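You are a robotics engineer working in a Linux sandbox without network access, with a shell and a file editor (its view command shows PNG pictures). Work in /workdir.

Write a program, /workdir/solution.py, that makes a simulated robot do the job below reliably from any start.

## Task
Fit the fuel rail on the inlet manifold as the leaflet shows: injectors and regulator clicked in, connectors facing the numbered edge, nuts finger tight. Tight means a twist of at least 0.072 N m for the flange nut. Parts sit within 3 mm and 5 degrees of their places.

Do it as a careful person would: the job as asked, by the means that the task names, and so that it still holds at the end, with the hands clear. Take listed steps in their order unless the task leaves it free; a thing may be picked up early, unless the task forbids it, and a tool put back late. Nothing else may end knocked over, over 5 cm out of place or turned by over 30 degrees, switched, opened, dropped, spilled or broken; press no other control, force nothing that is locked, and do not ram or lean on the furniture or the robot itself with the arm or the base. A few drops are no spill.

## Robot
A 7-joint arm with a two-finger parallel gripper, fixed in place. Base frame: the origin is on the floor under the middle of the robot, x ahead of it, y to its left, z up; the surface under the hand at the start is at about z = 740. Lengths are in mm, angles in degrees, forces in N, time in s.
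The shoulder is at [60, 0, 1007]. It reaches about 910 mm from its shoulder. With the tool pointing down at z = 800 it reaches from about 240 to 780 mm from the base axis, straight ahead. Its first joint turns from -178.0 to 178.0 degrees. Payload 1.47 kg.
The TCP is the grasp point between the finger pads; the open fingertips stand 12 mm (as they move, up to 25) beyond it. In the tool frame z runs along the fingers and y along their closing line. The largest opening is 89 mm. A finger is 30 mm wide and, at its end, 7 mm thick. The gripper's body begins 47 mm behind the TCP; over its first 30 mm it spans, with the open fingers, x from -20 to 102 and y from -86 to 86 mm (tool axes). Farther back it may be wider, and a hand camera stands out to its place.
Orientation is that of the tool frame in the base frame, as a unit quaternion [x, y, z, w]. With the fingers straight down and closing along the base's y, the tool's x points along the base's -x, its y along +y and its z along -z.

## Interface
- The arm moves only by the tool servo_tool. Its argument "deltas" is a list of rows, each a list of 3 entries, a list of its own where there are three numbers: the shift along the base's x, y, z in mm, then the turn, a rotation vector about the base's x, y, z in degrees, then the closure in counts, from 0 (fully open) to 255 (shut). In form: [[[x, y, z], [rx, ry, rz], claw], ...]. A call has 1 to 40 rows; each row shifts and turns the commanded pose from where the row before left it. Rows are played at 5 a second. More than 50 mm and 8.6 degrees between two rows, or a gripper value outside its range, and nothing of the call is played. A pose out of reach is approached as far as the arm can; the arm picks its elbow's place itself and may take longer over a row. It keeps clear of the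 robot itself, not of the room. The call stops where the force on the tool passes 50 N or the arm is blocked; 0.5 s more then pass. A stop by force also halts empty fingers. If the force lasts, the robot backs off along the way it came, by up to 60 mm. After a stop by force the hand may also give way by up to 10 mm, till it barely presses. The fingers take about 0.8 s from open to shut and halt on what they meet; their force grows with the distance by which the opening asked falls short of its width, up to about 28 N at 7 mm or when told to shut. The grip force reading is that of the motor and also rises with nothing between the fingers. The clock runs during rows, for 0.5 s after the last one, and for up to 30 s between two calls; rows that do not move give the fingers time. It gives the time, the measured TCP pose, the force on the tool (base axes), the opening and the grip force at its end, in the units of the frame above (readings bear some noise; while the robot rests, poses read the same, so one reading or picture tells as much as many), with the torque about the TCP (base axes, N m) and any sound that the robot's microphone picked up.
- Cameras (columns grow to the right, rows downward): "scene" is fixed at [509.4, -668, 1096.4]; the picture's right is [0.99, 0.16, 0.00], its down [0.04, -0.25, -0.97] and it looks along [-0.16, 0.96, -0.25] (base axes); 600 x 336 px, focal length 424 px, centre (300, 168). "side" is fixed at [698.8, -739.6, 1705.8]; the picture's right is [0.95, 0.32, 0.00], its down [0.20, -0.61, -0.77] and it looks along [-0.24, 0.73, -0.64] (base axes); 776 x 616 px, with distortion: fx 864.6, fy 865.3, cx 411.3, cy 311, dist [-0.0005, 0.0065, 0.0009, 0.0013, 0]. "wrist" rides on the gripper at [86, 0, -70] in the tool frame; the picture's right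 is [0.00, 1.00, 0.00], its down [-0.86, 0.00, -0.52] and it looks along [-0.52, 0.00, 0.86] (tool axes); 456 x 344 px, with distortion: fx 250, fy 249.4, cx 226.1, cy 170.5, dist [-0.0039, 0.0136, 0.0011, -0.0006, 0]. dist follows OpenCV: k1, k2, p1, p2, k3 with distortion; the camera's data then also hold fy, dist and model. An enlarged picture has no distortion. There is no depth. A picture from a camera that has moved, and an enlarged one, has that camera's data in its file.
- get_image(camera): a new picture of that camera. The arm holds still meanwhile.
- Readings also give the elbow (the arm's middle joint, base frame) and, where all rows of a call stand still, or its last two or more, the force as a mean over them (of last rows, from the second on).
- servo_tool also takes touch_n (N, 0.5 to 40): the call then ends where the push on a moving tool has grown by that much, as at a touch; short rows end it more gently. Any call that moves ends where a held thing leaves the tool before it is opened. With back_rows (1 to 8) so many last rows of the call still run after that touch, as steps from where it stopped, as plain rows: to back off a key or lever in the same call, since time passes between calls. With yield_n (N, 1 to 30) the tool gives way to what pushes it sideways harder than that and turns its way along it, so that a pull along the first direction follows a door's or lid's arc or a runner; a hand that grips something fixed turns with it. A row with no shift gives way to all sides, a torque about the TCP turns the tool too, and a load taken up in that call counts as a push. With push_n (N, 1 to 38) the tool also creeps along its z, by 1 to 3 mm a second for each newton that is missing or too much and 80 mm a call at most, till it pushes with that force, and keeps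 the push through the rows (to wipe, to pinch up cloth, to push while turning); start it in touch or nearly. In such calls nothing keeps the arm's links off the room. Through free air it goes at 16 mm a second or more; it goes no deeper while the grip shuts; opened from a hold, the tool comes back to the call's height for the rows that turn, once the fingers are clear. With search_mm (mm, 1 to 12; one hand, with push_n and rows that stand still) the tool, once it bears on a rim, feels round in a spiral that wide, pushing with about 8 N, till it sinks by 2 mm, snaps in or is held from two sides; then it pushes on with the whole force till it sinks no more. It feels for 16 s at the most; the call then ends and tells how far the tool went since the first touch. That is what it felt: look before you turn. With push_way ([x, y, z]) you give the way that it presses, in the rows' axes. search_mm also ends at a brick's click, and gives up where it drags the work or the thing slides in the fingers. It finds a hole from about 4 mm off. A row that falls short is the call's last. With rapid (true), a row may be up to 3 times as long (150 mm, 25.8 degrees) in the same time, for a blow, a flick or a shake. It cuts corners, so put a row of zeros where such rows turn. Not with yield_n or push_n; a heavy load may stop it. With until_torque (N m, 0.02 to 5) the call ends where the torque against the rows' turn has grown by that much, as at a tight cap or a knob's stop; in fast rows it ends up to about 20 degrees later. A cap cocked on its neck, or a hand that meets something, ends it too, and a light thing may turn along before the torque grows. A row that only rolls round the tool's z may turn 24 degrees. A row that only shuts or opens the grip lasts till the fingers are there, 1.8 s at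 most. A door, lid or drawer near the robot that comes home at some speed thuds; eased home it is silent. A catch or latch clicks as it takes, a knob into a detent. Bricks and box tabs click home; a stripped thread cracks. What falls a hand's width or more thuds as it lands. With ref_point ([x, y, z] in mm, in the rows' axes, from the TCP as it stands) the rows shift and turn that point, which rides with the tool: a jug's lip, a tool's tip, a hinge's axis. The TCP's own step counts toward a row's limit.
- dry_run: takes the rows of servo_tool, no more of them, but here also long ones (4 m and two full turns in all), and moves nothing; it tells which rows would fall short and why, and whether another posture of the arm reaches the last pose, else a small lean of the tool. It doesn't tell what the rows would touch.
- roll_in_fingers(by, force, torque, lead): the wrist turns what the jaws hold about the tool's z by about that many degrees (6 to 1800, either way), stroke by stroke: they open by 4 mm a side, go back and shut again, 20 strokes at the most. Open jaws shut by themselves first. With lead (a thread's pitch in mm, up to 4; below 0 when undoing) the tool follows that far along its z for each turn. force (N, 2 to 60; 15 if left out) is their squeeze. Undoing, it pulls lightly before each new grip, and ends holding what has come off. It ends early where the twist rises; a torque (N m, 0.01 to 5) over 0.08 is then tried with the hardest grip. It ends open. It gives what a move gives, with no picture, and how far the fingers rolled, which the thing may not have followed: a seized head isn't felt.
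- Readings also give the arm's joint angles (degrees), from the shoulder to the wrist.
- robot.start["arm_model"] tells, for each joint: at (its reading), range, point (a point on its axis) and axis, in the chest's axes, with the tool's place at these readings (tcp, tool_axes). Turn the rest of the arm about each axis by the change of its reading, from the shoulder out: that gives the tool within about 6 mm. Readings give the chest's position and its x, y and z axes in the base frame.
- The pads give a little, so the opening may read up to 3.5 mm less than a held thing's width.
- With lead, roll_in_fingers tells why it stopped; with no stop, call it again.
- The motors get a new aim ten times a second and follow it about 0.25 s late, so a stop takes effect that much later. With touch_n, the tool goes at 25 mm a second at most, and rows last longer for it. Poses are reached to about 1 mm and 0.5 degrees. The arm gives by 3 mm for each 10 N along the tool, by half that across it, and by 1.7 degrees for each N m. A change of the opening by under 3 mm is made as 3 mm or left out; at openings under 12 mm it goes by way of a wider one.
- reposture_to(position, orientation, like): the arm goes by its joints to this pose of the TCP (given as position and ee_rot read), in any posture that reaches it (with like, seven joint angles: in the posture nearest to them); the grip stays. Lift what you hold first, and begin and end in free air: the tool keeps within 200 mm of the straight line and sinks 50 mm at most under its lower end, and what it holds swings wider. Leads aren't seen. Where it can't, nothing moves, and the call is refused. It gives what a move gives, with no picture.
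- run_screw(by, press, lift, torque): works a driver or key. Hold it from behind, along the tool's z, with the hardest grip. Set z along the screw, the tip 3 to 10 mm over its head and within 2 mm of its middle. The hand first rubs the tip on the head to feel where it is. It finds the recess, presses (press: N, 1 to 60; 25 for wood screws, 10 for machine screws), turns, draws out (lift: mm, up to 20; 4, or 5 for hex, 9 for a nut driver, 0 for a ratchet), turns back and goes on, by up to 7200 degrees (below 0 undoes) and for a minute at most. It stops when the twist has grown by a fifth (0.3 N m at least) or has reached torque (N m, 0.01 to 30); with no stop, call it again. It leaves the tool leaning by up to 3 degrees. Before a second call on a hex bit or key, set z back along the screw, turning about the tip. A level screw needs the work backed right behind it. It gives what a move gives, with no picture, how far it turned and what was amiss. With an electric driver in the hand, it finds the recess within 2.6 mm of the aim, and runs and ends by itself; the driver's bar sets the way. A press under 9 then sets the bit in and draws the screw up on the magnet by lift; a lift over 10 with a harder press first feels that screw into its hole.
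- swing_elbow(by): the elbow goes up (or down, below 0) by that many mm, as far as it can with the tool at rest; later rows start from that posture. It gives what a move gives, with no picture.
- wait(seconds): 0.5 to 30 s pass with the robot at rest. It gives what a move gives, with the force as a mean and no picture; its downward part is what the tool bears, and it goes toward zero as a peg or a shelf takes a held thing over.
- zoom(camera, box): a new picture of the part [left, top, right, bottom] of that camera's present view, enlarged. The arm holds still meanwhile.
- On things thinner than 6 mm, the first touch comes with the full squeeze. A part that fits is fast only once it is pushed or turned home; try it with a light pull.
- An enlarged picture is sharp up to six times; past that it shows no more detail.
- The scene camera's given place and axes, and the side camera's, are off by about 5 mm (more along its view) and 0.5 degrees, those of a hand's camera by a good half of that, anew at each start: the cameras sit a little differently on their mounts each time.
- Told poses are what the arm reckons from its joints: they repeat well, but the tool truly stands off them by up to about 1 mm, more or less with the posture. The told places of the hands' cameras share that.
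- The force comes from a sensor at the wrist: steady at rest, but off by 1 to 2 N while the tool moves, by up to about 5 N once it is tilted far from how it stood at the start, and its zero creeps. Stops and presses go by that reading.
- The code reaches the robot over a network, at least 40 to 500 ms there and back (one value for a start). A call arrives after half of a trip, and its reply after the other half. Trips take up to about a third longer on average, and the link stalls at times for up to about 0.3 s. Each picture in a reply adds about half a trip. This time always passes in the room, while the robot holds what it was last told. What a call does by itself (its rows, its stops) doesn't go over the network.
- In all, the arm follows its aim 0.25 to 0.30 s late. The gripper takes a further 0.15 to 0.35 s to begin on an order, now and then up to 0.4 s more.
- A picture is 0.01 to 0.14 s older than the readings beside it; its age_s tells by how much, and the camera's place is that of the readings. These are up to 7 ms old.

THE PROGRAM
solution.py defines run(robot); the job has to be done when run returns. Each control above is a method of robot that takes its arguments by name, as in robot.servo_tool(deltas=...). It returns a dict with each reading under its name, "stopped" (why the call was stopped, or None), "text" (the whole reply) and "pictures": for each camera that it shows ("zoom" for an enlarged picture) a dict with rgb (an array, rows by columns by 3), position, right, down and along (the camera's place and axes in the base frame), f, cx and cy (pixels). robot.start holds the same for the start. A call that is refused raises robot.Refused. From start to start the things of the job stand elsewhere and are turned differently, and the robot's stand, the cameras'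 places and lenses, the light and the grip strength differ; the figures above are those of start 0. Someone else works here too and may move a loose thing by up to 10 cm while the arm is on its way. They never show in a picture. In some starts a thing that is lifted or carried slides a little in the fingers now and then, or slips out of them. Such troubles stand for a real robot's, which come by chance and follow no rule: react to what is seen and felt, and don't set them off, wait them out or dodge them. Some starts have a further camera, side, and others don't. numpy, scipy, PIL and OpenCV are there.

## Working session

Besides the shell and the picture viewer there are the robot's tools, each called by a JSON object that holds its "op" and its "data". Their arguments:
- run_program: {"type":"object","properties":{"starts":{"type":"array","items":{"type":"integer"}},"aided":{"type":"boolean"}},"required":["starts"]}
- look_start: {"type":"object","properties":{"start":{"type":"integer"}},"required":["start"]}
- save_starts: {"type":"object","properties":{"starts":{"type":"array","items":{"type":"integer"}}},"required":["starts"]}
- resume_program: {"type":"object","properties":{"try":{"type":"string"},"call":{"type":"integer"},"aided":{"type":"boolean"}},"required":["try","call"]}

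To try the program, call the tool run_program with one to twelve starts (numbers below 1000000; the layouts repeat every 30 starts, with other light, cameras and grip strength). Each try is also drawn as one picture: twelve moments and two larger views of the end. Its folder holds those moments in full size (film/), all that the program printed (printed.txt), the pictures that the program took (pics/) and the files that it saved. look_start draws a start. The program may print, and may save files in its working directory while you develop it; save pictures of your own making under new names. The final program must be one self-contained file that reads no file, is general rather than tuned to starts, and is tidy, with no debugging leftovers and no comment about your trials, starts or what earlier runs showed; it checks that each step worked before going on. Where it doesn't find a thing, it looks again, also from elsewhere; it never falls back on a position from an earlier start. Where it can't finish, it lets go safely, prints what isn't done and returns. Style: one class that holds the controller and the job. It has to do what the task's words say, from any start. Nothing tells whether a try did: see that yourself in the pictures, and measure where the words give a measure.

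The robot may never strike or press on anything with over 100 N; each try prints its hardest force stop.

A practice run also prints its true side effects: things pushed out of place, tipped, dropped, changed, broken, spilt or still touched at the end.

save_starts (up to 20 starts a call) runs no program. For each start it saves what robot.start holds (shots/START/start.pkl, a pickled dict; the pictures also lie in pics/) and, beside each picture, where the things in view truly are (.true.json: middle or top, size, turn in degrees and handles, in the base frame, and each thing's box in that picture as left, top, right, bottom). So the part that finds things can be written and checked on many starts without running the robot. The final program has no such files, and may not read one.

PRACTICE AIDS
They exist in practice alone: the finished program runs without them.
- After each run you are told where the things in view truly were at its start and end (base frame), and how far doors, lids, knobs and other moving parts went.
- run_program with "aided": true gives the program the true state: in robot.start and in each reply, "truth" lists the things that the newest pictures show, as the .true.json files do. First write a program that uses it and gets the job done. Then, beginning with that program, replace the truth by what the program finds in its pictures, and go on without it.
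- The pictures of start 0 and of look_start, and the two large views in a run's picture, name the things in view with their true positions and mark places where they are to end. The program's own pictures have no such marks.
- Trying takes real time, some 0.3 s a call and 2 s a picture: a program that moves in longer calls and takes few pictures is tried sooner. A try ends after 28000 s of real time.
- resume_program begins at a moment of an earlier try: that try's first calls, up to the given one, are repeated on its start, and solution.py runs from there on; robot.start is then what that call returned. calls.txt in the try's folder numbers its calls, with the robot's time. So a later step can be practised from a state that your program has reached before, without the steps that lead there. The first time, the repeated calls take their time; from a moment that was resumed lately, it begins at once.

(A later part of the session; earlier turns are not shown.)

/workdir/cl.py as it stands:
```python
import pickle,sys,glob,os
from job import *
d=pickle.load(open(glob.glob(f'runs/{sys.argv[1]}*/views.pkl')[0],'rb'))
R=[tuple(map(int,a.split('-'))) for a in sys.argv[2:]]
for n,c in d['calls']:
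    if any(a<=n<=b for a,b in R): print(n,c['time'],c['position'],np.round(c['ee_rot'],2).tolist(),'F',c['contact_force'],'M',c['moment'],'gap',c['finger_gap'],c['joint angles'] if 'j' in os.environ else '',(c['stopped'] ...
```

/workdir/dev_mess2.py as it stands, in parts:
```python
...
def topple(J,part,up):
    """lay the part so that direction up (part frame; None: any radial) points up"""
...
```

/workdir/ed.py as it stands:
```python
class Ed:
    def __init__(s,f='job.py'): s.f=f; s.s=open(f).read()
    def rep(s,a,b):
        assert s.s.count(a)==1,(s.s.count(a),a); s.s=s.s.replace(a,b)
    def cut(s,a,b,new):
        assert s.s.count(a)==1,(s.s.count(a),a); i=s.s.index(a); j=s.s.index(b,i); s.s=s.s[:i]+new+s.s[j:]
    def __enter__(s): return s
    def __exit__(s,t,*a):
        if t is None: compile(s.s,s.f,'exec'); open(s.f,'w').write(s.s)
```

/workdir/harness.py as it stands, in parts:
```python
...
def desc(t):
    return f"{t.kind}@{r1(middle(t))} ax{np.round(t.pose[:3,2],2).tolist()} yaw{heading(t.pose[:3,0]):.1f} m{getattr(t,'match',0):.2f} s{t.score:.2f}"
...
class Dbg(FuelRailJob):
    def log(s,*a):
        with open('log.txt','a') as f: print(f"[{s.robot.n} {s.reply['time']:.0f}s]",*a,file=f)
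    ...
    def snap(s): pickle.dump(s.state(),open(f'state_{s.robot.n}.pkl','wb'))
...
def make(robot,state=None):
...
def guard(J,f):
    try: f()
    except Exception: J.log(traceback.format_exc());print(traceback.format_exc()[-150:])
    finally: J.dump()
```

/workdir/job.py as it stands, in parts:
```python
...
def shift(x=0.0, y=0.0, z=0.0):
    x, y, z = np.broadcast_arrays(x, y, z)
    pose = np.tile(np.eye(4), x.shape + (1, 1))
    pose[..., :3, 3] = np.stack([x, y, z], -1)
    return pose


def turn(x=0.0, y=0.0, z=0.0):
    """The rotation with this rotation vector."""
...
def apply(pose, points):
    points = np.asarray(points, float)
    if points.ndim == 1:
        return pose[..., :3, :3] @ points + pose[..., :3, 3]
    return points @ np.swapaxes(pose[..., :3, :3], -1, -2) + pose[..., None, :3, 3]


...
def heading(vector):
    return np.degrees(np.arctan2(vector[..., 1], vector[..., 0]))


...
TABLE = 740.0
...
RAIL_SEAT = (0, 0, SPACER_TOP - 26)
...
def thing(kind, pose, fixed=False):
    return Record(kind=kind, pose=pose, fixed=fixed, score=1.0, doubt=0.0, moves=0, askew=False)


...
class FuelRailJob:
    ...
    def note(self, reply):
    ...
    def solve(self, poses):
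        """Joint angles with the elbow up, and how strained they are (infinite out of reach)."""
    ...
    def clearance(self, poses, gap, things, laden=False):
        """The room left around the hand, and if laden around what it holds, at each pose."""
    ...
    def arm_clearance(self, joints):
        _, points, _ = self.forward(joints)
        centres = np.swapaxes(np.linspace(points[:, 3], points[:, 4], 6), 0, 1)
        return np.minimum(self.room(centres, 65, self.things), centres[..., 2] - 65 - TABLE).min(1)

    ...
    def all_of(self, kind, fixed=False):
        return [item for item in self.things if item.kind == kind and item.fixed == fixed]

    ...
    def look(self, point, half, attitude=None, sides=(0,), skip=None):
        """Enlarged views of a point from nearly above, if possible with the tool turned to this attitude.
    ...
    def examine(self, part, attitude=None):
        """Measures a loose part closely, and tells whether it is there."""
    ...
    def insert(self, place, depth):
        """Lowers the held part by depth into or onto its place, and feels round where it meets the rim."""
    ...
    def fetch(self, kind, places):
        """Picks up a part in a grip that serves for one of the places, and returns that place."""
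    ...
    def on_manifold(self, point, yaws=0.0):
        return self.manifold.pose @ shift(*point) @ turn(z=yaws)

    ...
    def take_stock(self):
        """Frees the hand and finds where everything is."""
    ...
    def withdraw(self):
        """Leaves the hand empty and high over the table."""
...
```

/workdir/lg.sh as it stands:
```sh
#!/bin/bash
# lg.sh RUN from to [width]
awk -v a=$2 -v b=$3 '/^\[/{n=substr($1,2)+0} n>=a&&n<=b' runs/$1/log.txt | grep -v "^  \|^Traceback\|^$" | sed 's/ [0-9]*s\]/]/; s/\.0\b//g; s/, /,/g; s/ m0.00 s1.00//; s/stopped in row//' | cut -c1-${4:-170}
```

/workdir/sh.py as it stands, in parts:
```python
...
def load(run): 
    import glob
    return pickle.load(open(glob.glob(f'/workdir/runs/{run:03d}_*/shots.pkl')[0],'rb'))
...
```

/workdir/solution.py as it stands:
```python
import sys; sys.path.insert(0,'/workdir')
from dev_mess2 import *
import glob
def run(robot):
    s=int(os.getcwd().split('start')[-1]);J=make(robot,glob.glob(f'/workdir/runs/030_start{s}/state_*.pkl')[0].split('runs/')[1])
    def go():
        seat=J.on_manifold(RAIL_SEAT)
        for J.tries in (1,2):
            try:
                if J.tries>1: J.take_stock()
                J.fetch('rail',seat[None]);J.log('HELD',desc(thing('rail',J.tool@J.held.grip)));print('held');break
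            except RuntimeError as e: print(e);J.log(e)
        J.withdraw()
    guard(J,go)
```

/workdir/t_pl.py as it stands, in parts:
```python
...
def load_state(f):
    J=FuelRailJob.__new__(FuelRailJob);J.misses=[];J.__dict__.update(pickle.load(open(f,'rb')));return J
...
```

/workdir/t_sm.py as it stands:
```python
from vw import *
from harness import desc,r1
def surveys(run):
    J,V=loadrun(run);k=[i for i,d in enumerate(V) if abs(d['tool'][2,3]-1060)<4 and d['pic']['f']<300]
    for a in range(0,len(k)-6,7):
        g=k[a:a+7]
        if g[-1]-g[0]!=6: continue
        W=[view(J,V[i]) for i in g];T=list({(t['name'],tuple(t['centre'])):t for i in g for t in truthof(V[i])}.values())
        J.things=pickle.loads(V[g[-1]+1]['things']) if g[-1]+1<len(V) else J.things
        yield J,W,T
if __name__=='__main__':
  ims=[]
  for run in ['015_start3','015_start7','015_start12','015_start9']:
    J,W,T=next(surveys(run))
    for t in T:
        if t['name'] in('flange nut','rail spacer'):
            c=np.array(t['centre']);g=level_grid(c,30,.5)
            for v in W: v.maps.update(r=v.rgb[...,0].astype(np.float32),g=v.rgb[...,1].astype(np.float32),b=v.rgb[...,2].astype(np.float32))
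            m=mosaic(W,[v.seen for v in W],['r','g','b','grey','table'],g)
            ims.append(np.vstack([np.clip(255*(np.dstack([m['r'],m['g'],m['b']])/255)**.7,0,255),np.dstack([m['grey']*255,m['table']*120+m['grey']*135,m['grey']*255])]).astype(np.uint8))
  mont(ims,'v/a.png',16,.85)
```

{"op": "resume_program", "data": {"try": "030_start77", "call": 104, "aided": true}}

```text
start 77: the program ran to its end; ended at 381 s after 68 calls; force stops 0; side effects: none; picture: runs/043_start77/film.png
truly, at the start (base frame, mm): fuel rail middle [315.0, -144.0, 762.0], turned 78.0 degrees; rail spacer middle [300.0, -398.0, 750.0], turned -39.0 degrees; rail spacer middle [420.0, -234.0, 750.0], turned 154.0 degrees; fuel injector middle [400.0, 315.0, 750.0], turned -115.0 degrees; fuel injector middle [552.0, 362.0, 750.0], turned 44.0 degrees; fuel injector middle [563.0, 261.0, 750.0], turned 170.0 degrees; fuel injector middle [319.0, 203.0, 750.0], turned 119.0 degrees; pressure regulator middle [446.0, -392.0, 761.0], turned 88.0 degrees; flange nut middle [628.0, -380.0, 745.0], turned 80.0 degrees; flange nut middle [605.0, -323.0, 745.0], turned -142.0 degrees; injector block middle [476.0, 243.0, 751.0], turned -91.0 degrees
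truly, at the end (base frame, mm): fuel rail middle [349.0, -443.0, 762.0], turned 90.0 degrees; rail spacer middle [289.0, -409.0, 750.0], turned -34.0 degrees; rail spacer middle [420.0, -234.0, 750.0], turned 154.0 degrees; fuel injector middle [400.0, 315.0, 750.0], turned -115.0 degrees; fuel injector middle [552.0, 362.0, 750.0], turned 44.0 degrees; fuel injector middle [563.0, 261.0, 750.0], turned 170.0 degrees; fuel injector middle [319.0, 203.0, 750.0], turned 119.0 degrees; pressure regulator middle [446.0, -392.0, 761.0], turned 88.0 degrees; flange nut middle [628.0, -380.0, 745.0], turned 80.0 degrees; flange nut middle [605.0, -323.0, 745.0], turned -142.0 degrees; regulator block middle [501.0, -431.0, 751.0], turned -112.0 degrees
held
real 99 calls 172 pics 14 cpu 23
```

```bash
cd /workdir && ./lg.sh 043_start77 0 400 170; grep '!' runs/043_start77/log.txt | cut -c1-220;  python3 cl.py 043_start77 136-160
```

```text
[114] examine True rail@[337.7,-267.3,758.1] ax[-0.03,0.02,-1] yaw94.9 m0.78 s0.79 T[-0.7,0.9,-2.6] y95 t178
[114] choose cost 61.4 aside True
[119] take rail gap 23.2 w 22 cost 31.1 z [-0.03,-0,-1] err [-0.1,0.1,1.1]
[125] put_down [1,-0.5,-1.6]
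[135] examine True rail@[350.4,-232.5,751.2] ax[0.99,0.03,-0.13] yaw91.9 T[-0.6,1.3,-0.2] y92 t90
[135] choose cost 62.8 aside True
[140] take rail gap 22.1 w 22 cost 40 z [-0.85,-0.03,-0.53] err [0.2,0.4,0.9]
[145] put_down [-0.7,0.3,1.6]
[158] examine True rail@[367.6,-446.9,764.6] ax[0,0,1] yaw90.1 T[0.5,1.9,-2.6] y90 t0
[158] choose cost 3.3 aside False
[163] take rail gap 22.8 w 22 cost 2.1 z [0,0,-1] err [0.3,0.1,-0]
[164] HELD rail@[367.4,-447.1,806.5] ax[-0,0,1] yaw90.2
[170] put_down [-0.4,-0,2.5]
136 301.6 [395.2, -56.6, 988.0] [0.98, -0.19, -0.0, -0.0] F [-0.2, 0.0, -0.4] M [0.0, -0.03, -0.01] gap 35.6   
137 307.7 [374.2, -312.5, 830.5] [-0.01, 0.87, -0.01, -0.48] F [-0.8, -0.4, -0.5] M [0.03, -0.01, -0.05] gap 35.6   
138 309.4 [374.0, -312.4, 810.6] [-0.01, 0.87, -0.01, -0.48] F [-0.8, -0.4, -0.1] M [0.02, -0.05, -0.05] gap 35.6   
139 311.8 [374.1, -311.8, 788.7] [-0.01, 0.88, -0.01, -0.48] F [-1.5, -0.5, 1.1] M [0.04, 0.01, -0.04] gap 35.6   
140 313.3 [374.5, -312.0, 789.2] [-0.01, 0.87, -0.01, -0.48] F [-1.4, 0.3, 2.8] M [0.1, 0.02, -0.11] gap 22.1   
141 314.7 [374.5, -312.2, 830.0] [-0.01, 0.88, -0.01, -0.48] F [-0.8, -0.3, -4.3] M [-0.32, -0.06, -0.03] gap 22.1   
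142 321.6 [324.3, -526.9, 823.5] [-0.0, 0.94, 0.0, 0.34] F [0.1, 0.1, -4.3] M [-0.35, 0.1, -0.02] gap 22.1   
143 326.6 [324.9, -527.2, 778.1] [0.0, 0.94, 0.01, 0.34] F [0.0, -0.2, -2.2] M [0.13, 0.06, 0.04] gap 22.1  stopped in row 22: the force on the tool chan 
144 327.8 [325.0, -527.1, 778.3] [-0.0, 0.94, 0.0, 0.34] F [-0.1, -0.1, -0.8] M [0.02, -0.07, 0.01] gap 35.6   
145 329.5 [324.9, -526.4, 821.9] [-0.0, 0.94, 0.0, 0.34] F [0.0, -0.2, -0.6] M [0.02, -0.05, 0.02] gap 35.6   
146 332.2 [324.8, -526.5, 822.9] [-0.0, 0.94, 0.0, 0.34] F [-0.3, -0.2, -0.6] M [0.02, -0.07, 0.01] gap 88.8   
147 337.1 [285.2, -548.7, 988.4] [0.71, -0.7, -0.0, -0.0] F [0.2, 0.0, -0.6] M [0.0, 0.03, 0.0] gap 88.8   
149 339.5 [445.1, -548.4, 988.0] [0.71, -0.71, -0.01, -0.01] F [-0.3, 0.2, -0.9] M [-0.02, -0.04, 0.0] gap 88.8   
151 342.9 [441.6, -348.3, 991.3] [0.71, -0.71, -0.01, -0.01] F [-0.3, 0.1, -0.7] M [0.0, -0.04, -0.01] gap 88.8   
153 345.2 [284.1, -349.0, 990.6] [0.71, -0.7, -0.01, -0.0] F [-0.5, 0.0, -0.5] M [0.01, -0.06, -0.01] gap 88.8   
155 349.2 [335.5, -482.7, 836.9] [0.71, -0.7, -0.01, -0.0] F [0.1, 0.6, -0.6] M [-0.09, 0.02, 0.0] gap 88.8   
157 351.9 [335.3, -294.3, 951.4] [0.71, -0.7, -0.01, -0.0] F [-0.1, 0.1, -0.9] M [-0.01, -0.01, -0.01] gap 88.8   
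159 354.5 [335.3, -294.7, 951.4] [0.71, -0.7, -0.01, -0.0] F [0.0, 0.1, -1.0] M [-0.01, 0.0, 0.0] gap 35.6   
160 356.8 [367.4, -432.1, 822.7] [0.71, -0.71, -0.0, -0.0] F [-0.4, 0.0, -0.4] M [0.01, -0.05, 0.0] gap 35.6   
```

```bash
cd /workdir && python3 - <<'E'
from ed import Ed
with Ed() as e:
    e.rep('''            return False
        views = [self.look(apply(rail.pose, tab), 60''','''            return False
        if rail.pose[2, 3] < TABLE + 5:
            rail.pose = shift(*rail.pose[:2, 3], TABLE) @ turn(z=heading(rail.pose[:3, 0]))
        views = [self.look(apply(rail.pose, tab), 60''')
E
cat > dev_rail.py <<'E'
import sys; sys.path.insert(0,'/workdir')
from dev_mess2 import *
def run(robot):
    J=make(robot);s=int(os.getcwd().split('start')[-1])
    def go():
        J.take_stock()
        for up in (Y,-Z)[:1+s%2]:
            for J.tries in (0,1,2):
                try:
                    if J.tries: J.take_stock()
                    rail,=J.all_of('rail')
                    if not J.examine(rail): raise RuntimeError('setup unseen')
                    topple(J,rail,up).moves=1;break
                except RuntimeError as e: print('setup',e);J.log('setup',e)
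        J.snap();J.log('START')
        seat=J.on_manifold(RAIL_SEAT)
        for J.tries in (1,2,3):
            try:
                J.take_stock()
                J.fetch('rail',seat[None]);J.log('HELD',desc(thing('rail',J.tool@J.held.grip)));print('held');break
            except RuntimeError as e: print(e);J.log(e)
        J.withdraw()
    guard(J,go)
E
cp dev_rail.py solution.py
```

```text
(no output)
```

{"op": "run_program", "data": {"starts": [60,63,67,72,73,80,85,89], "aided": true}}

```text
start 60: the program ran to its end; ended at 230 s after 97 calls; force stops 0; side effects: none; picture: runs/044_start60/film.png
truly, at the start (base frame, mm): fuel rail middle [358.0, 240.0, 762.0], turned -44.0 degrees; rail spacer middle [602.0, -80.0, 750.0], turned 108.0 degrees; rail spacer middle [595.0, 184.0, 750.0], turned 80.0 degrees; fuel injector middle [135.0, 405.0, 750.0], turned 24.0 degrees; fuel injector middle [214.0, 390.0, 750.0], turned 38.0 degrees; fuel injector middle [249.0, 525.0, 751.0], turned 129.0 degrees; fuel injector middle [106.0, 658.0, 750.0], turned -137.0 degrees; pressure regulator middle [499.0, 1.0, 761.0], turned 43.0 degrees; flange nut middle [205.0, 299.0, 745.0], turned -171.0 degrees; flange nut middle [526.0, 84.0, 745.0], turned -58.0 degrees; fuel rail leaflet middle [585.0, 484.0, 873.0], turned -42.0 degrees
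truly, at the end (base frame, mm): fuel rail middle [640.0, 97.0, 762.0], turned -15.0 degrees; rail spacer middle [602.0, -80.0, 750.0], turned 108.0 degrees; rail spacer middle [595.0, 184.0, 750.0], turned 80.0 degrees; fuel injector middle [135.0, 405.0, 750.0], turned 24.0 degrees; fuel injector middle [214.0, 390.0, 750.0], turned 38.0 degrees; fuel injector middle [249.0, 525.0, 751.0], turned 129.0 degrees; fuel injector middle [106.0, 658.0, 750.0], turned -137.0 degrees; pressure regulator middle [499.0, 1.0, 761.0], turned 43.0 degrees; flange nut middle [205.0, 299.0, 745.0], turned -171.0 degrees; flange nut middle [526.0, 84.0, 745.0], turned -58.0 degrees; regulator block middle [693.0, 156.0, 751.0], turned -45.0 degrees
held
real 230 calls 97 pics 31 cpu 50

start 63: the program ran to its end; ended at 315 s after 125 calls; force stops 0; side effects: none; picture: runs/044_start63/film.png
truly, at the start (base frame, mm): fuel rail middle [398.0, 122.0, 762.0], turned 100.0 degrees; rail spacer middle [531.0, -239.0, 750.0], turned -145.0 degrees; rail spacer middle [765.0, -118.0, 750.0], turned -178.0 degrees; fuel injector middle [604.0, 446.0, 750.0], turned 104.0 degrees; fuel injector middle [358.0, 483.0, 750.0], turned 67.0 degrees; fuel injector middle [398.0, 588.0, 750.0], turned 169.0 degrees; fuel injector middle [629.0, 493.0, 750.0], turned 118.0 degrees; pressure regulator middle [371.0, -151.0, 761.0], turned -47.0 degrees; flange nut middle [307.0, 41.0, 745.0], turned 21.0 degrees; flange nut middle [377.0, -215.0, 745.0], turned 62.0 degrees; fuel rail leaflet middle [781.0, 152.0, 873.0], turned -90.0 degrees; regulator block middle [600.0, -180.0, 751.0], turned -90.0 degrees
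truly, at the end (base frame, mm): fuel rail middle [562.0, -290.0, 762.0], turned -172.0 degrees; rail spacer middle [551.0, -201.0, 750.0], turned -82.0 degrees; rail spacer middle [765.0, -118.0, 750.0], turned -178.0 degrees; fuel injector middle [604.0, 446.0, 750.0], turned 104.0 degrees; fuel injector middle [358.0, 483.0, 750.0], turned 67.0 degrees; fuel injector middle [398.0, 588.0, 750.0], turned 169.0 degrees; fuel injector middle [629.0, 493.0, 750.0], turned 118.0 degrees; pressure regulator middle [314.0, -113.0, 763.0], turned -22.0 degrees; flange nut middle [307.0, 41.0, 745.0], turned 21.0 degrees; flange nut middle [377.0, -215.0, 745.0], turned 62.0 degrees; regulator block middle [613.0, -177.0, 751.0], turned -100.0 degrees
held
real 272 calls 125 pics 33 cpu 58

start 67: the program ran to its end; ended at 388 s after 176 calls; force stops 0; side effects: none; picture: runs/044_start67/film.png
truly, at the start (base frame, mm): fuel rail middle [457.0, -62.0, 762.0], turned -100.0 degrees; rail spacer middle [672.0, -292.0, 750.0], turned 34.0 degrees; rail spacer middle [668.0, -240.0, 750.0], turned -82.0 degrees; fuel injector middle [622.0, 238.0, 750.0], turned 57.0 degrees; fuel injector middle [363.0, 204.0, 750.0], turned 89.0 degrees; fuel injector middle [386.0, 352.0, 750.0], turned -111.0 degrees; fuel injector middle [635.0, 185.0, 750.0], turned 16.0 degrees; pressure regulator middle [476.0, -325.0, 761.0], turned 28.0 degrees; flange nut middle [435.0, -331.0, 745.0], turned -166.0 degrees; flange nut middle [551.0, -453.0, 745.0], turned -37.0 degrees; injector block middle [500.0, 290.0, 751.0], turned -90.0 degrees
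truly, at the end (base frame, mm): fuel rail middle [383.0, -345.0, 762.0], turned -93.0 degrees; rail spacer middle [672.0, -292.0, 750.0], turned 34.0 degrees; rail spacer middle [668.0, -240.0, 750.0], turned -82.0 degrees; fuel injector middle [622.0, 238.0, 750.0], turned 57.0 degrees; fuel injector middle [363.0, 204.0, 750.0], turned 89.0 degrees; fuel injector middle [386.0, 352.0, 750.0], turned -111.0 degrees; fuel injector middle [635.0, 185.0, 750.0], turned 16.0 degrees; pressure regulator middle [476.0, -325.0, 761.0], turned 28.0 degrees; flange nut middle [435.0, -331.0, 745.0], turned -166.0 degrees; flange nut middle [551.0, -453.0, 745.0], turned -37.0 degrees; regulator block middle [600.0, -380.0, 751.0], turned -90.0 degrees
setup setup unseen
held
real 341 calls 176 pics 51 cpu 77

start 72: the program ran to its end; ended at 406 s after 172 calls; force stops 0; side effects: rail on the floor; picture: runs/044_start72/film.png
truly, at the start (base frame, mm): fuel rail middle [352.0, -33.0, 762.0], turned -89.0 degrees; rail spacer middle [286.0, -239.0, 750.0], turned 129.0 degrees; rail spacer middle [419.0, -111.0, 750.0], turned 43.0 degrees; fuel injector middle [380.0, 8.0, 750.0], turned -6.0 degrees; fuel injector middle [259.0, 108.0, 750.0], turned 118.0 degrees; fuel injector middle [366.0, 370.0, 750.0], turned -21.0 degrees; fuel injector middle [500.0, 411.0, 750.0], turned -7.0 degrees; pressure regulator middle [442.0, -335.0, 761.0], turned -124.0 degrees; flange nut middle [313.0, -348.0, 745.0], turned 156.0 degrees; flange nut middle [577.0, -419.0, 745.0], turned -69.0 degrees; regulator block middle [526.0, -333.0, 751.0], turned -66.0 degrees
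truly, at the end (base frame, mm): fuel rail middle [-184.0, -382.0, 22.0], turned 169.0 degrees; rail spacer middle [278.0, -221.0, 749.0], turned 38.0 degrees; rail spacer middle [419.0, -111.0, 750.0], turned 43.0 degrees; fuel injector middle [380.0, 8.0, 750.0], turned -6.0 degrees; fuel injector middle [259.0, 108.0, 750.0], turned 118.0 degrees; fuel injector middle [366.0, 370.0, 750.0], turned -21.0 degrees; fuel injector middle [500.0, 411.0, 750.0], turned -7.0 degrees; pressure regulator middle [442.0, -335.0, 761.0], turned -124.0 degrees; flange nut middle [313.0, -348.0, 745.0], turned 156.0 degrees; flange nut middle [577.0, -419.0, 745.0], turned -69.0 degrees; regulator block middle [526.0, -333.0, 751.0], turned -66.0 degrees
setup the rail slipped
no rail can be taken
no rail can be taken
no rail can be taken
real 333 calls 172 pics 56 cpu 91

start 73: the program ran to its end; ended at 477 s after 206 calls; force stops 0; side effects: none; picture: runs/044_start73/film.png
truly, at the start (base frame, mm): fuel rail middle [379.0, 193.0, 762.0], turned -46.0 degrees; rail spacer middle [638.0, 6.0, 750.0], turned 32.0 degrees; rail spacer middle [850.0, 128.0, 750.0], turned -50.0 degrees; fuel injector middle [332.0, 671.0, 750.0], turned 179.0 degrees; fuel injector middle [217.0, 686.0, 750.0], turned 137.0 degrees; fuel injector middle [309.0, 393.0, 761.0], turned -82.0 degrees; fuel injector middle [503.0, 465.0, 750.0], turned -18.0 degrees; pressure regulator middle [465.0, 175.0, 760.0], turned -31.0 degrees; flange nut middle [562.0, 6.0, 745.0], turned 86.0 degrees; flange nut middle [496.0, -4.0, 745.0], turned 172.0 degrees
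truly, at the end (base frame, mm): fuel rail middle [186.0, 346.0, 762.0], turned 120.0 degrees; rail spacer middle [638.0, 6.0, 750.0], turned 32.0 degrees; rail spacer middle [850.0, 128.0, 750.0], turned -50.0 degrees; fuel injector middle [332.0, 671.0, 750.0], turned 179.0 degrees; fuel injector middle [217.0, 686.0, 750.0], turned 137.0 degrees; fuel injector middle [293.0, 353.0, 754.0], turned 33.0 degrees; fuel injector middle [503.0, 465.0, 750.0], turned -18.0 degrees; pressure regulator middle [465.0, 175.0, 760.0], turned -31.0 degrees; flange nut middle [562.0, 6.0, 745.0], turned 86.0 degrees; flange nut middle [496.0, -4.0, 745.0], turned 172.0 degrees; injector block middle [277.0, 610.0, 751.0], turned -50.0 degrees
setup setup unseen
no clear way for the hand
held
real 390 calls 206 pics 58 cpu 91

start 80: the program ran to its end; ended at 271 s after 108 calls; force stops 0; side effects: none; picture: runs/044_start80/film.png
truly, at the start (base frame, mm): fuel rail middle [504.0, 189.0, 762.0], turned -46.0 degrees; rail spacer middle [660.0, -67.0, 750.0], turned -164.0 degrees; rail spacer middle [793.0, 141.0, 750.0], turned 146.0 degrees; fuel injector middle [171.0, 582.0, 750.0], turned 112.0 degrees; fuel injector middle [204.0, 359.0, 750.0], turned -25.0 degrees; fuel injector middle [329.0, 494.0, 754.0], turned 163.0 degrees; fuel injector middle [167.0, 426.0, 750.0], turned -26.0 degrees; pressure regulator middle [839.0, 19.0, 761.0], turned -46.0 degrees; flange nut middle [730.0, -130.0, 745.0], turned -108.0 degrees; flange nut middle [635.0, -17.0, 745.0], turned -171.0 degrees
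truly, at the end (base frame, mm): fuel rail middle [476.0, 158.0, 762.0], turned 131.0 degrees; rail spacer middle [660.0, -67.0, 750.0], turned -164.0 degrees; rail spacer middle [793.0, 141.0, 750.0], turned 146.0 degrees; fuel injector middle [171.0, 582.0, 750.0], turned 112.0 degrees; fuel injector middle [204.0, 359.0, 750.0], turned -25.0 degrees; fuel injector middle [329.0, 494.0, 754.0], turned 163.0 degrees; fuel injector middle [167.0, 426.0, 750.0], turned -26.0 degrees; pressure regulator middle [839.0, 19.0, 761.0], turned -46.0 degrees; flange nut middle [730.0, -130.0, 745.0], turned -108.0 degrees; flange nut middle [635.0, -17.0, 745.0], turned -171.0 degrees; regulator block middle [741.0, 81.0, 751.0], turned -38.0 degrees; fuel rail leaflet middle [751.0, 424.0, 873.0], turned -50.0 degrees
held
real 243 calls 108 pics 32 cpu 47

start 85: the program ran to its end; ended at 240 s after 93 calls; force stops 0; side effects: rail is still touched; picture: runs/044_start85/film.png
truly, at the start (base frame, mm): fuel rail middle [318.0, -78.0, 762.0], turned -87.0 degrees; rail spacer middle [412.0, -560.0, 750.0], turned 81.0 degrees; rail spacer middle [392.0, -381.0, 750.0], turned -122.0 degrees; fuel injector middle [451.0, 193.0, 750.0], turned -107.0 degrees; fuel injector middle [569.0, 64.0, 750.0], turned 84.0 degrees; fuel injector middle [592.0, 120.0, 750.0], turned -54.0 degrees; fuel injector middle [510.0, 240.0, 750.0], turned 142.0 degrees; pressure regulator middle [644.0, -420.0, 761.0], turned -87.0 degrees; flange nut middle [364.0, -489.0, 745.0], turned 60.0 degrees; flange nut middle [522.0, -641.0, 745.0], turned -41.0 degrees; injector block middle [462.0, 118.0, 751.0], turned -82.0 degrees; fuel rail leaflet middle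 [782.0, -114.0, 873.0], turned -88.0 degrees
truly, at the end (base frame, mm): fuel rail middle [371.0, -349.0, 939.0], turned 52.0 degrees; rail spacer middle [412.0, -560.0, 750.0], turned 81.0 degrees; rail spacer middle [392.0, -381.0, 750.0], turned -122.0 degrees; fuel injector middle [451.0, 193.0, 750.0], turned -107.0 degrees; fuel injector middle [569.0, 64.0, 750.0], turned 84.0 degrees; fuel injector middle [592.0, 120.0, 750.0], turned -54.0 degrees; fuel injector middle [510.0, 240.0, 750.0], turned 142.0 degrees; flange nut middle [368.0, -491.0, 745.0], turned 66.0 degrees; flange nut middle [522.0, -641.0, 745.0], turned -41.0 degrees; regulator block middle [550.0, -530.0, 751.0], turned -90.0 degrees
no clear way for the hand
no clear way for the hand
no clear way for the hand
86 The hand is not clear yet: no clear way for ; 89 The hand is not clear yet: no clear way for ; 93 The hand is not clear yet: no clear way for ; real 222 calls 93 pics 21 cpu 42

start 89: the program ran to its end; ended at 285 s after 131 calls; force stops 0; side effects: rail is still touched; picture: runs/044_start89/film.png
truly, at the start (base frame, mm): fuel rail middle [440.0, 75.0, 762.0], turned -46.0 degrees; rail spacer middle [509.0, 156.0, 750.0], turned -94.0 degrees; rail spacer middle [660.0, -137.0, 750.0], turned -54.0 degrees; fuel injector middle [111.0, 549.0, 750.0], turned -157.0 degrees; fuel injector middle [402.0, 213.0, 750.0], turned 33.0 degrees; fuel injector middle [289.0, 561.0, 750.0], turned 149.0 degrees; fuel injector middle [190.0, 368.0, 750.0], turned -15.0 degrees; pressure regulator middle [791.0, 1.0, 761.0], turned 41.0 degrees; flange nut middle [392.0, 285.0, 745.0], turned 162.0 degrees; flange nut middle [617.0, -94.0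, 745.0], turned -172.0 degrees; injector block middle [219.0, 488.0, 751.0], turned -45.0 degrees
truly, at the end (base frame, mm): fuel rail middle [534.0, -98.0, 957.0], turned 72.0 degrees; rail spacer middle [509.0, 156.0, 750.0], turned -94.0 degrees; rail spacer middle [660.0, -137.0, 750.0], turned -54.0 degrees; fuel injector middle [111.0, 549.0, 750.0], turned -157.0 degrees; fuel injector middle [402.0, 213.0, 750.0], turned 33.0 degrees; fuel injector middle [289.0, 561.0, 750.0], turned 149.0 degrees; fuel injector middle [190.0, 368.0, 750.0], turned -15.0 degrees; pressure regulator middle [791.0, 1.0, 761.0], turned 41.0 degrees; flange nut middle [392.0, 285.0, 745.0], turned 162.0 degrees; flange nut middle [617.0, -94.0, 745.0], turned -172.0 degrees; regulator block middle [764.0, 85.0, 751.0], turned -45.0 degrees
setup setup unseen
no clear way for the hand
no clear way for the hand
no clear way for the hand
124 The hand is not clear yet: no clear way for ; 127 The hand is not clear yet: no clear way for ; 131 The hand is not clear yet: no clear way for ; real 272 calls 131 pics 36 cpu 61
```

```bash
cd /workdir && for s in 72 85 89 63 73; do echo "== $s"; ./lg.sh 044_start$s 36 400 160 | grep -v survey | head -22; grep '!' runs/044_start$s/log.txt | cut -c1-200; done
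```

```text
== 72
[45] examine True rail@[335.3,-31.4,761.4] ax[0,0,1] yaw-89.2 m0.77 s0.80 T[0.6,-1.8,0.6] y-89 t0
[45] topple rail residual 15 hover 16.62213481068011
[50] take rail gap 22.9 w 22 cost 5.2 z [-0.01,0.5,-0.87] err [0.4,-0.6,0.7]
[51]    !  4: the held thing left the tool; the commande None [] [335.9,-55.7,815.9] F [0.2,0.2,0] gap 0
[51] setup the rail slipped
[87] examine True rail@[332.4,-32.1,761.3] ax[0,0,1] yaw-89.1 m0.76 s0.80 T[0.5,-1.1,0.7] y-89 t0
[87] topple rail residual 15 hover 16.62213481068011
[95] take rail gap 22.9 w 22 cost 5.3 z [-0.01,0.5,-0.87] err [0.3,-0.2,-0.5]
[101] put_down [0.1,0.4,-3.1]
[101] START
[106]    !  thud,thud [] [393.3,-474.1,1061.2] F [0.2,0,-0.2] gap 88.8
[123] no rail can be taken
[145] no rail can be taken
[167] no rail can be taken
[51 128s]    ! stopped in row 4: the held thing left the tool; the commande None [] [335.9, -55.7, 815.9] F [0.2, 0.2, 0.0] gap 0.0
[106 268s]    !  thud, thud [] [393.3, -474.1, 1061.2] F [0.2, 0.0, -0.2] gap 88.8
== 85
[42] examine True rail@[302.4,-77.1,761.5] ax[0,0,1] yaw-86.9 m0.79 s0.79 T[-0.5,-1.8,0.5] y-87 t0
[42] topple rail residual 15 hover 16.62213481067988
[47] take rail gap 22.9 w 22 cost 5 z [-0.03,0.5,-0.87] err [0.2,0.3,0.5]
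[53] put_down [-0.1,0,-3.2]
[63] examine True rail@[331.6,-361.9,763.1] ax[0.56,0.29,0.77] yaw-62.9 T[0.3,-1.7,1.1] y-63 t38
[63] topple rail residual 55.301945515366185 hover 0
[69] take rail gap 23.2 w 22 cost 30.6 z [-0.02,-0.87,-0.5] err [0.2,0.5,0.4]
[74] put_down [0.5,-0.4,0.8]
[74] START
[77] no clear way for the hand
[80] no clear way for the hand
[83] no clear way for the hand
[86] The hand is not clear yet: no clear way for the hand.
[89] The hand is not clear yet: no clear way for the hand.
[93] The hand is not clear yet: no clear way for the hand.
== 89
[44] examine True rail@[427.3,63.8,761.5] ax[0,0,1] yaw-45.8 m0.81 s0.85 T[1.2,-0,0.5] y-46 t0
[44] topple rail residual 15.000000000000014 hover 16.62213481067988
[50] take rail gap 23.2 w 22 cost 2.4 z [-0.35,0.36,-0.87] err [0,0.2,0.4]
[56] put_down [0.5,0,-2.2]
[66] examine False rail@[560.2,20,789.7] ax[-0.5,-0.83,0.22] yaw-29.5 T[-17.3,-27,-43.3] y-15 t0
[66] setup setup unseen
[102] examine True rail@[537.4,-19,761.4] ax[0,0,1] yaw-15.1 m0.83 s0.85 T[1.4,0.5,0.6] y-15 t0
[102] topple rail residual 75.00000000009925 hover 0
[107] take rail gap 22.8 w 22 cost 2.2 z [-0.48,0.13,-0.87] err [-0.4,0.4,0.9]
[112] put_down [0.6,0,-3.2]
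[112] START
[115] no clear way for the hand
[118] no clear way for the hand
[121] no clear way for the hand
[124] The hand is not clear yet: no clear way for the hand.
[127] The hand is not clear yet: no clear way for the hand.
[131] The hand is not clear yet: no clear way for the hand.
== 63
[44] examine True rail@[413.5,124.1,761.8] ax[0,0,1] yaw100.4 m0.76 s0.83 T[0.3,0.8,0.2] y100 t0
[44] topple rail residual 15 hover 16.62213481068011
[52] take rail gap 22.7 w 22 cost 2.6 z [0.09,-0.49,-0.87] err [-0.5,-0.8,-0.6]
[59] put_down [0.1,0.1,-2.3]
[69] examine True rail@[421.2,-141.7,764.3] ax[0.36,0.52,0.78] yaw-35.4 T[2.6,-0.4,-0.1] y-35 t38
[69] topple rail residual 62.58640326348126 hover 0
[74] take rail gap 23 w 22 cost 22.1 z [-0.82,0.01,-0.58] err [0.3,-0.6,-0.5]
[79] put_down [0.1,-0,-4.3]
[79] START
[84]    !  thud [] [486.5,-172.9,1085.3] F [-0.8,0.7,-0.3] gap 89
[111] examine True rail@[524.7,-223.9,764.5] ax[-0.49,-0.39,0.78] yaw128.8 m0.84 s0.90 T[-1,0.8,-0.4] y129 t38
[111] choose cost 11.9 aside False
[116] take rail gap 23 w 22 cost 11.1 z [0.49,0.39,-0.78] err [-0.3,-1.2,-0.2]
[117] HELD rail@[503.1,-240.6,795.8] ax[-0.49,-0.4,0.78] yaw129.1
[123] put_down [-0.2,-0.5,-0.5]
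[84 230s]    !  thud [] [486.5, -172.9, 1085.3] F [-0.8, 0.7, -0.3] gap 89.0
== 73
[40] examine True rail@[366.8,184,761.4] ax[0,0,1] yaw-46.6 m0.75 s0.84 T[0.5,-2.1,0.6] y-46 t0
[40] topple rail residual 15 hover 16.62213481068011
[45] take rail gap 22.8 w 22 cost 2.9 z [-0.34,0.36,-0.87] err [-0.2,-0.2,-0.9]
[52] put_down [0.4,-0.1,-3.2]
[62] examine False rail@[200.5,353.2,788.7] ax[0.85,0.48,0.22] yaw121.1 T[33.5,48.3,-42.3] y119 t0
[62] setup setup unseen
[99] examine True rail@[246.6,404.6,762] ax[0,0,1] yaw119.2 m0.81 s0.83 T[-0.5,1.3,0] y119 t0
[99] topple rail residual 55.00000000004809 hover 0
[106] take rail gap 22.8 w 22 cost 16.1 z [0.37,-0.67,-0.64] err [0.2,-0.2,-0.2]
[112] put_down [0.1,-0.4,-2.8]
[112] START
[115] no clear way for the hand
[147] examine True rail@[210.7,409.6,756.4] ax[0.04,-0,-1] yaw-155.4 m0.82 s0.68 T[-2,-1.2,-3.1] y-155 t178
[147] choose cost 59.2 aside True
[152] take rail gap 23.1 w 22 cost 30.6 z [0.07,0.01,-1] err [-0.3,0.2,-0.2]
[158] put_down [0.3,-0.6,-0.8]
[167] examine True rail@[182.9,409,753.6] ax[-0.84,-0.55,0.03] yaw-56.9 T[-0.4,-3.2,-2.7] y-57 t90
[167] choose cost 67 aside True
[172] take rail gap 22 w 22 cost 43.3 z [0.56,0.37,-0.74] err [0.4,0.2,1]
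[178] put_down [-0.1,0.7,4.4]
[191] examine True rail@[328.1,515.9,761.7] ax[0,0,1] yaw30.1 T[1,0.2,0.3] y30 t0
[191] choose cost 1.8 aside False
```

View /workdir/runs/044_start85/film.png

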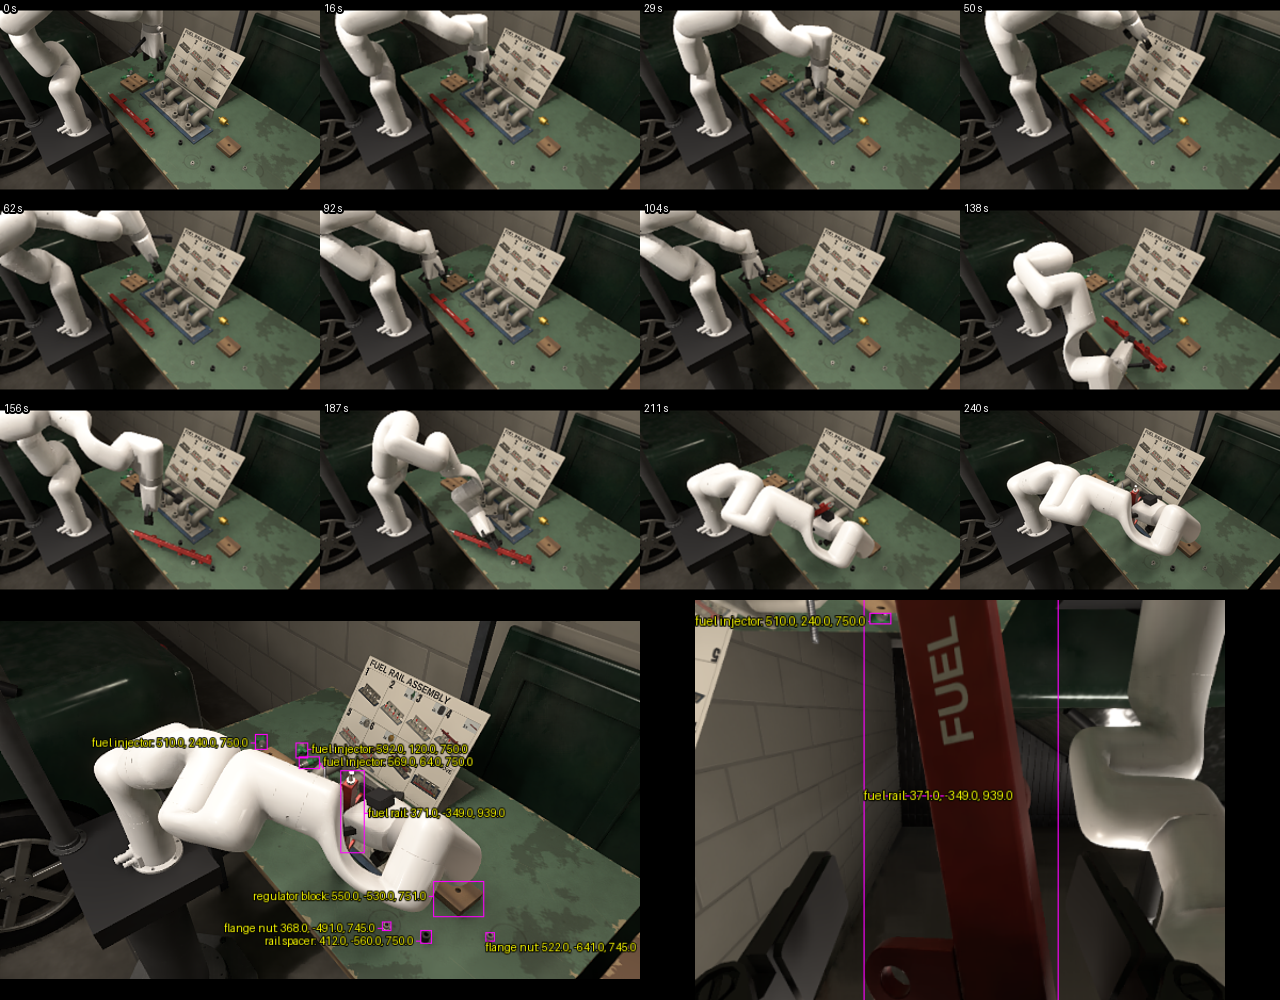

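```bash
cd /workdir && j=1 python3 cl.py 044_start85 70-93 | cut -c1-190; j=1 python3 cl.py 044_start89 108-122 | cut -c1-190; cat > t_route2.py <<'E'
from t_pl import *
for run,n0,ns in (('044_start85',74,(74,77,80,83)),('044_start89',112,(112,115,118)),('044_start73',112,(112,115))):
    d=pickle.load(open(f'runs/{run}/views.pkl','rb'));C=dict(d['calls'])
    J=load_state(f'runs/{run}/state_{n0}.pkl')
    for n in ns:
        J.note(C[n]);q,s=J.solve(J.tool[None]);print(run,n,np.round(q[0]),s,J.clearance(J.tool[None],J.gap,J.things),J.arm_clearance(q),np.round(J.reply['joint angles']))
E
python3 t_route2.py
```

```text
70 190.6 [351.3, -381.3, 814.6] [0.8, -0.33, 0.18, 0.47] F [-0.2, -0.4, -3.7] M [0.01, -0.05, 0.0] gap 23.2 [-55.9, 14.3, 18.5, 142.9, -112.6, 52.0, 106.2]  
71 199.6 [356.8, -348.8, 928.1] [-0.56, 0.56, 0.43, 0.43] F [0.1, -0.4, -4.2] M [0.09, 0.0, 0.07] gap 23.2 [-80.4, 62.1, 29.9, 55.0, 18.8, 129.7, 45.0]  
72 204.4 [357.5, -348.7, 884.2] [0.56, -0.56, -0.43, -0.43] F [0.3, -0.4, -4.2] M [0.09, 0.01, 0.08] gap 23.2 [-79.3, 65.8, 28.3, 54.9, 16.9, 127.0, 41.7] stopped in row 20: the force on the
73 205.9 [357.4, -348.8, 884.1] [0.56, -0.56, -0.43, -0.43] F [0.4, -1.0, -1.7] M [0.23, 0.0, 0.09] gap 35.6 [-79.3, 66.1, 28.3, 54.6, 17.0, 127.2, 41.8]  
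74 207.8 [356.8, -348.9, 929.0] [0.56, -0.56, -0.43, -0.43] F [0.3, -1.5, -0.8] M [0.21, 0.01, 0.09] gap 35.6 [-79.8, 62.2, 28.8, 54.5, 19.7, 130.4, 44.5]  
75 209.5 [356.9, -348.8, 928.6] [0.56, -0.56, -0.43, -0.43] F [0.3, -1.3, -1.1] M [0.22, 0.01, 0.08] gap 35.6 [-79.8, 62.3, 28.8, 54.5, 19.7, 130.4, 44.5]  
76 210.9 [356.8, -348.8, 928.6] [-0.56, 0.56, 0.43, 0.43] F [0.3, -1.0, -1.5] M [0.22, 0.0, 0.08] gap 45.6 [-79.7, 62.1, 28.7, 54.6, 19.6, 130.3, 44.7]  
77 212.7 [357.3, -348.8, 968.6] [-0.56, 0.56, 0.43, 0.43] F [0.0, -0.6, -3.3] M [0.17, 0.07, 0.1] gap 45.6 [-79.7, 59.7, 29.1, 52.5, 22.3, 133.7, 48.0]  
78 214.9 [357.3, -348.9, 968.5] [-0.56, 0.56, 0.43, 0.43] F [0.0, -0.8, -2.7] M [0.18, 0.05, 0.09] gap 45.6 [-79.7, 59.8, 29.1, 52.5, 22.3, 133.7, 48.0]  
79 216.4 [357.3, -349.0, 968.4] [0.56, -0.56, -0.43, -0.43] F [0.1, -1.0, -1.7] M [0.17, 0.01, 0.07] gap 56.1 [-79.8, 59.5, 29.2, 52.8, 22.2, 133.4, 47.5]  
80 218.1 [357.1, -348.8, 1009.3] [0.56, -0.56, -0.43, -0.43] F [0.3, -0.6, -1.4] M [0.17, -0.03, 0.09] gap 56.4 [-79.5, 58.2, 29.8, 49.1, 25.5, 137.5, 51.8]  
81 220.4 [357.0, -348.9, 1009.0] [0.56, -0.56, -0.43, -0.43] F [0.2, -0.8, -0.1] M [0.14, -0.03, 0.1] gap 56.4 [-79.5, 58.2, 29.7, 49.0, 25.5, 137.5, 51.7]  
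82 221.9 [356.9, -349.0, 1009.0] [0.56, -0.56, -0.43, -0.43] F [0.1, -0.8, -1.0] M [0.15, 0.0, 0.08] gap 66.0 [-79.5, 58.2, 29.7, 49.0, 25.5, 137.5, 51.7]  
83 223.2 [356.9, -349.0, 1009.0] [0.56, -0.56, -0.43, -0.43] F [0.2, -0.6, -1.1] M [0.15, 0.0, 0.1] gap 66.0 [-79.5, 58.2, 29.7, 49.0, 25.5, 137.5, 51.7]  
84 225.4 [356.9, -349.0, 1009.0] [0.56, -0.56, -0.43, -0.43] F [0.2, -0.6, -1.1] M [0.15, -0.01, 0.09] gap 66.0 [-79.5, 58.2, 29.7, 49.0, 25.5, 137.5, 51.7]  
85 226.9 [357.5, -348.3, 1009.0] [0.56, -0.56, -0.43, -0.43] F [0.2, -0.7, -1.0] M [0.15, -0.01, 0.09] gap 76.0 [-79.6, 58.1, 29.7, 49.4, 25.5, 137.3, 51.7]  
86 228.1 [357.5, -348.3, 1008.9] [0.56, -0.56, -0.43, -0.43] F [0.1, -0.7, -1.0] M [0.15, -0.01, 0.09] gap 76.0 [-79.6, 58.1, 29.7, 49.4, 25.6, 137.3, 51.7]  
87 230.3 [357.5, -348.3, 1008.9] [0.56, -0.56, -0.43, -0.43] F [0.1, -0.7, -1.0] M [0.14, 0.0, 0.09] gap 76.0 [-79.6, 58.1, 29.7, 49.4, 25.6, 137.3, 51.7]  
88 231.8 [357.4, -348.4, 1008.9] [0.56, -0.56, -0.43, -0.43] F [0.1, -0.8, -0.8] M [0.14, 0.0, 0.09] gap 85.9 [-79.6, 58.1, 29.7, 49.3, 25.6, 137.4, 51.7]  
89 233.1 [357.4, -348.4, 1008.9] [0.56, -0.56, -0.43, -0.43] F [0.1, -0.9, -0.9] M [0.15, -0.01, 0.09] gap 85.9 [-79.6, 58.1, 29.7, 49.3, 25.6, 137.4, 51.7]  
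90 235.4 [357.4, -348.4, 1008.9] [0.56, -0.56, -0.43, -0.43] F [0.1, -0.8, -1.0] M [0.16, -0.01, 0.08] gap 85.9 [-79.6, 58.1, 29.7, 49.3, 25.6, 137.4, 51.7]  
91 237.0 [357.4, -348.4, 1008.9] [0.56, -0.56, -0.43, -0.43] F [0.2, -0.8, -0.9] M [0.15, -0.01, 0.09] gap 88.7 [-79.6, 58.1, 29.7, 49.3, 25.6, 137.4, 51.7]  
92 238.3 [357.4, -348.4, 1008.9] [0.56, -0.56, -0.43, -0.43] F [0.2, -0.8, -0.9] M [0.16, 0.0, 0.1] gap 88.7 [-79.6, 58.1, 29.7, 49.3, 25.6, 137.4, 51.7]  
93 239.4 [357.4, -348.4, 1008.9] [0.56, -0.56, -0.43, -0.43] F [0.1, -0.8, -1.0] M [0.16, -0.01, 0.09] gap 88.7 [-79.6, 58.1, 29.7, 49.3, 25.6, 137.4, 51.7]  
108 241.7 [559.8, -24.9, 816.1] [0.96, -0.13, -0.25, -0.04] F [-0.2, -0.2, -3.7] M [0.0, -0.04, -0.02] gap 22.8 [-11.3, 40.2, 8.0, 84.6, 0.7, 84.7, 10.8]  
109 247.3 [569.5, -50.2, 998.0] [0.4, 0.68, 0.3, -0.53] F [1.7, 0.9, -4.2] M [-0.02, 0.04, 0.27] gap 22.8 [-42.9, 66.9, 47.3, 44.6, 20.7, 126.0, -113.1]  
110 252.2 [569.7, -50.0, 950.3] [0.4, 0.69, 0.3, -0.52] F [1.1, 0.6, -3.5] M [0.05, 0.06, 0.19] gap 22.8 [-43.4, 68.7, 45.7, 48.4, 17.8, 122.3, -118.4] stopped in row 21: the force on the to
111 253.5 [569.7, -50.3, 950.5] [0.4, 0.69, 0.3, -0.52] F [1.9, -0.3, -0.6] M [0.13, 0.1, 0.21] gap 35.5 [-43.4, 68.8, 45.7, 48.2, 17.8, 122.4, -118.3]  
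112 255.2 [569.1, -50.1, 995.3] [0.4, 0.69, 0.3, -0.52] F [1.5, 0.2, -0.7] M [0.08, 0.07, 0.22] gap 35.5 [-43.1, 66.5, 47.2, 45.5, 20.4, 125.4, -114.1]  
113 256.7 [569.1, -50.1, 995.0] [0.4, 0.69, 0.3, -0.52] F [1.6, 0.3, -0.8] M [0.07, 0.07, 0.23] gap 35.5 [-43.1, 66.6, 47.2, 45.5, 20.4, 125.4, -114.1]  
114 257.9 [569.1, -50.2, 995.0] [0.4, 0.69, 0.3, -0.52] F [1.5, 0.3, -0.7] M [0.07, 0.07, 0.22] gap 45.6 [-43.1, 66.6, 47.2, 45.4, 20.4, 125.4, -114.1]  
115 259.4 [570.1, -50.1, 1034.5] [0.4, 0.69, 0.31, -0.52] F [1.9, 0.5, -4.1] M [0.09, 0.03, 0.26] gap 45.6 [-41.5, 66.3, 48.6, 39.6, 22.8, 129.2, -109.2]  
116 261.8 [570.0, -50.1, 1034.5] [0.4, 0.69, 0.31, -0.52] F [1.8, 0.6, -4.2] M [0.1, 0.03, 0.25] gap 45.6 [-41.5, 66.3, 48.6, 39.6, 22.8, 129.3, -109.2]  
117 263.1 [570.2, -50.1, 1034.8] [0.4, 0.69, 0.3, -0.53] F [1.2, 0.6, -4.4] M [0.14, 0.02, 0.19] gap 55.6 [-41.2, 66.6, 48.6, 38.9, 22.8, 129.6, -108.6]  
118 264.2 [570.2, -50.0, 1034.9] [0.4, 0.69, 0.3, -0.53] F [1.1, 0.7, -4.5] M [0.15, 0.02, 0.18] gap 55.6 [-41.2, 66.5, 48.6, 39.0, 22.8, 129.6, -108.6]  
119 266.6 [570.2, -50.0, 1034.9] [0.4, 0.69, 0.3, -0.53] F [1.2, 0.7, -4.4] M [0.14, 0.02, 0.2] gap 55.6 [-41.2, 66.5, 48.6, 39.0, 22.8, 129.6, -108.6]  
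120 267.9 [570.3, -50.0, 1034.2] [0.4, 0.69, 0.3, -0.53] F [1.2, 0.7, -4.3] M [0.14, 0.0, 0.21] gap 65.5 [-41.3, 66.6, 48.6, 39.0, 22.8, 129.5, -108.8]  
121 269.0 [570.3, -50.0, 1034.2] [0.4, 0.69, 0.3, -0.53] F [1.2, 0.7, -4.2] M [0.13, -0.01, 0.21] gap 65.5 [-41.3, 66.6, 48.6, 39.0, 22.8, 129.5, -108.8]  
122 271.4 [570.3, -50.0, 1034.2] [0.4, 0.69, 0.3, -0.53] F [1.1, 0.7, -4.2] M [0.13, -0.02, 0.19] gap 65.5 [-41.3, 66.6, 48.6, 39.0, 22.8, 129.5, -108.8]  
044_start85 74 [-66.  60.   0.  53.  35. 136.  33.] [0.36736635] [-11.2021127] [13.13921241] [-80.  62.  29.  54.  20. 130.  44.]
044_start85 77 [-66.  57.   0.  50.  37. 140.  37.] [0.40924076] [-19.7580534] [15.96601293] [-80.  60.  29.  52.  22. 134.  48.]
044_start85 80 [-67.  56.   0.  47.  41. 144.  41.] [0.45621125] [-25.39782818] [30.] [-80.  58.  30.  49.  26. 138.  52.]
044_start85 83 [-67.  56.   0.  46.  41. 144.  41.] [0.45586548] [-25.11552591] [30.] [-80.  58.  30.  49.  26. 138.  52.]
044_start89 112 [ -26.   61.    0.   42.   51.  136. -128.] [1.41910881] [-16.42975945] [30.] [ -43.   66.   47.   46.   20.  125. -114.]
044_start89 115 [ -26.   62.    0.   35.   56.  140. -121.] [1.34343404] [-8.18397488] [30.] [ -42.   66.   49.   40.   23.  129. -109.]
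044_start89 118 [ -26.   62.    0.   34.   57.  140. -120.] [1.51020477] [-6.84318755] [30.] [ -41.   66.   49.   39.   23.  130. -109.]
044_start73 112 [ 32.  24.   0. 111.  60.  98.  39.] [0.43641571] [-16.55471915] [30.] [ 48.  25. -19. 110.  64. 104.  37.]
044_start73 115 [ 32.  20.   0. 110.  60. 101.  43.] [0.50230496] [-19.75368715] [30.] [ 48.  21. -18. 109.  64. 106.  41.]
```

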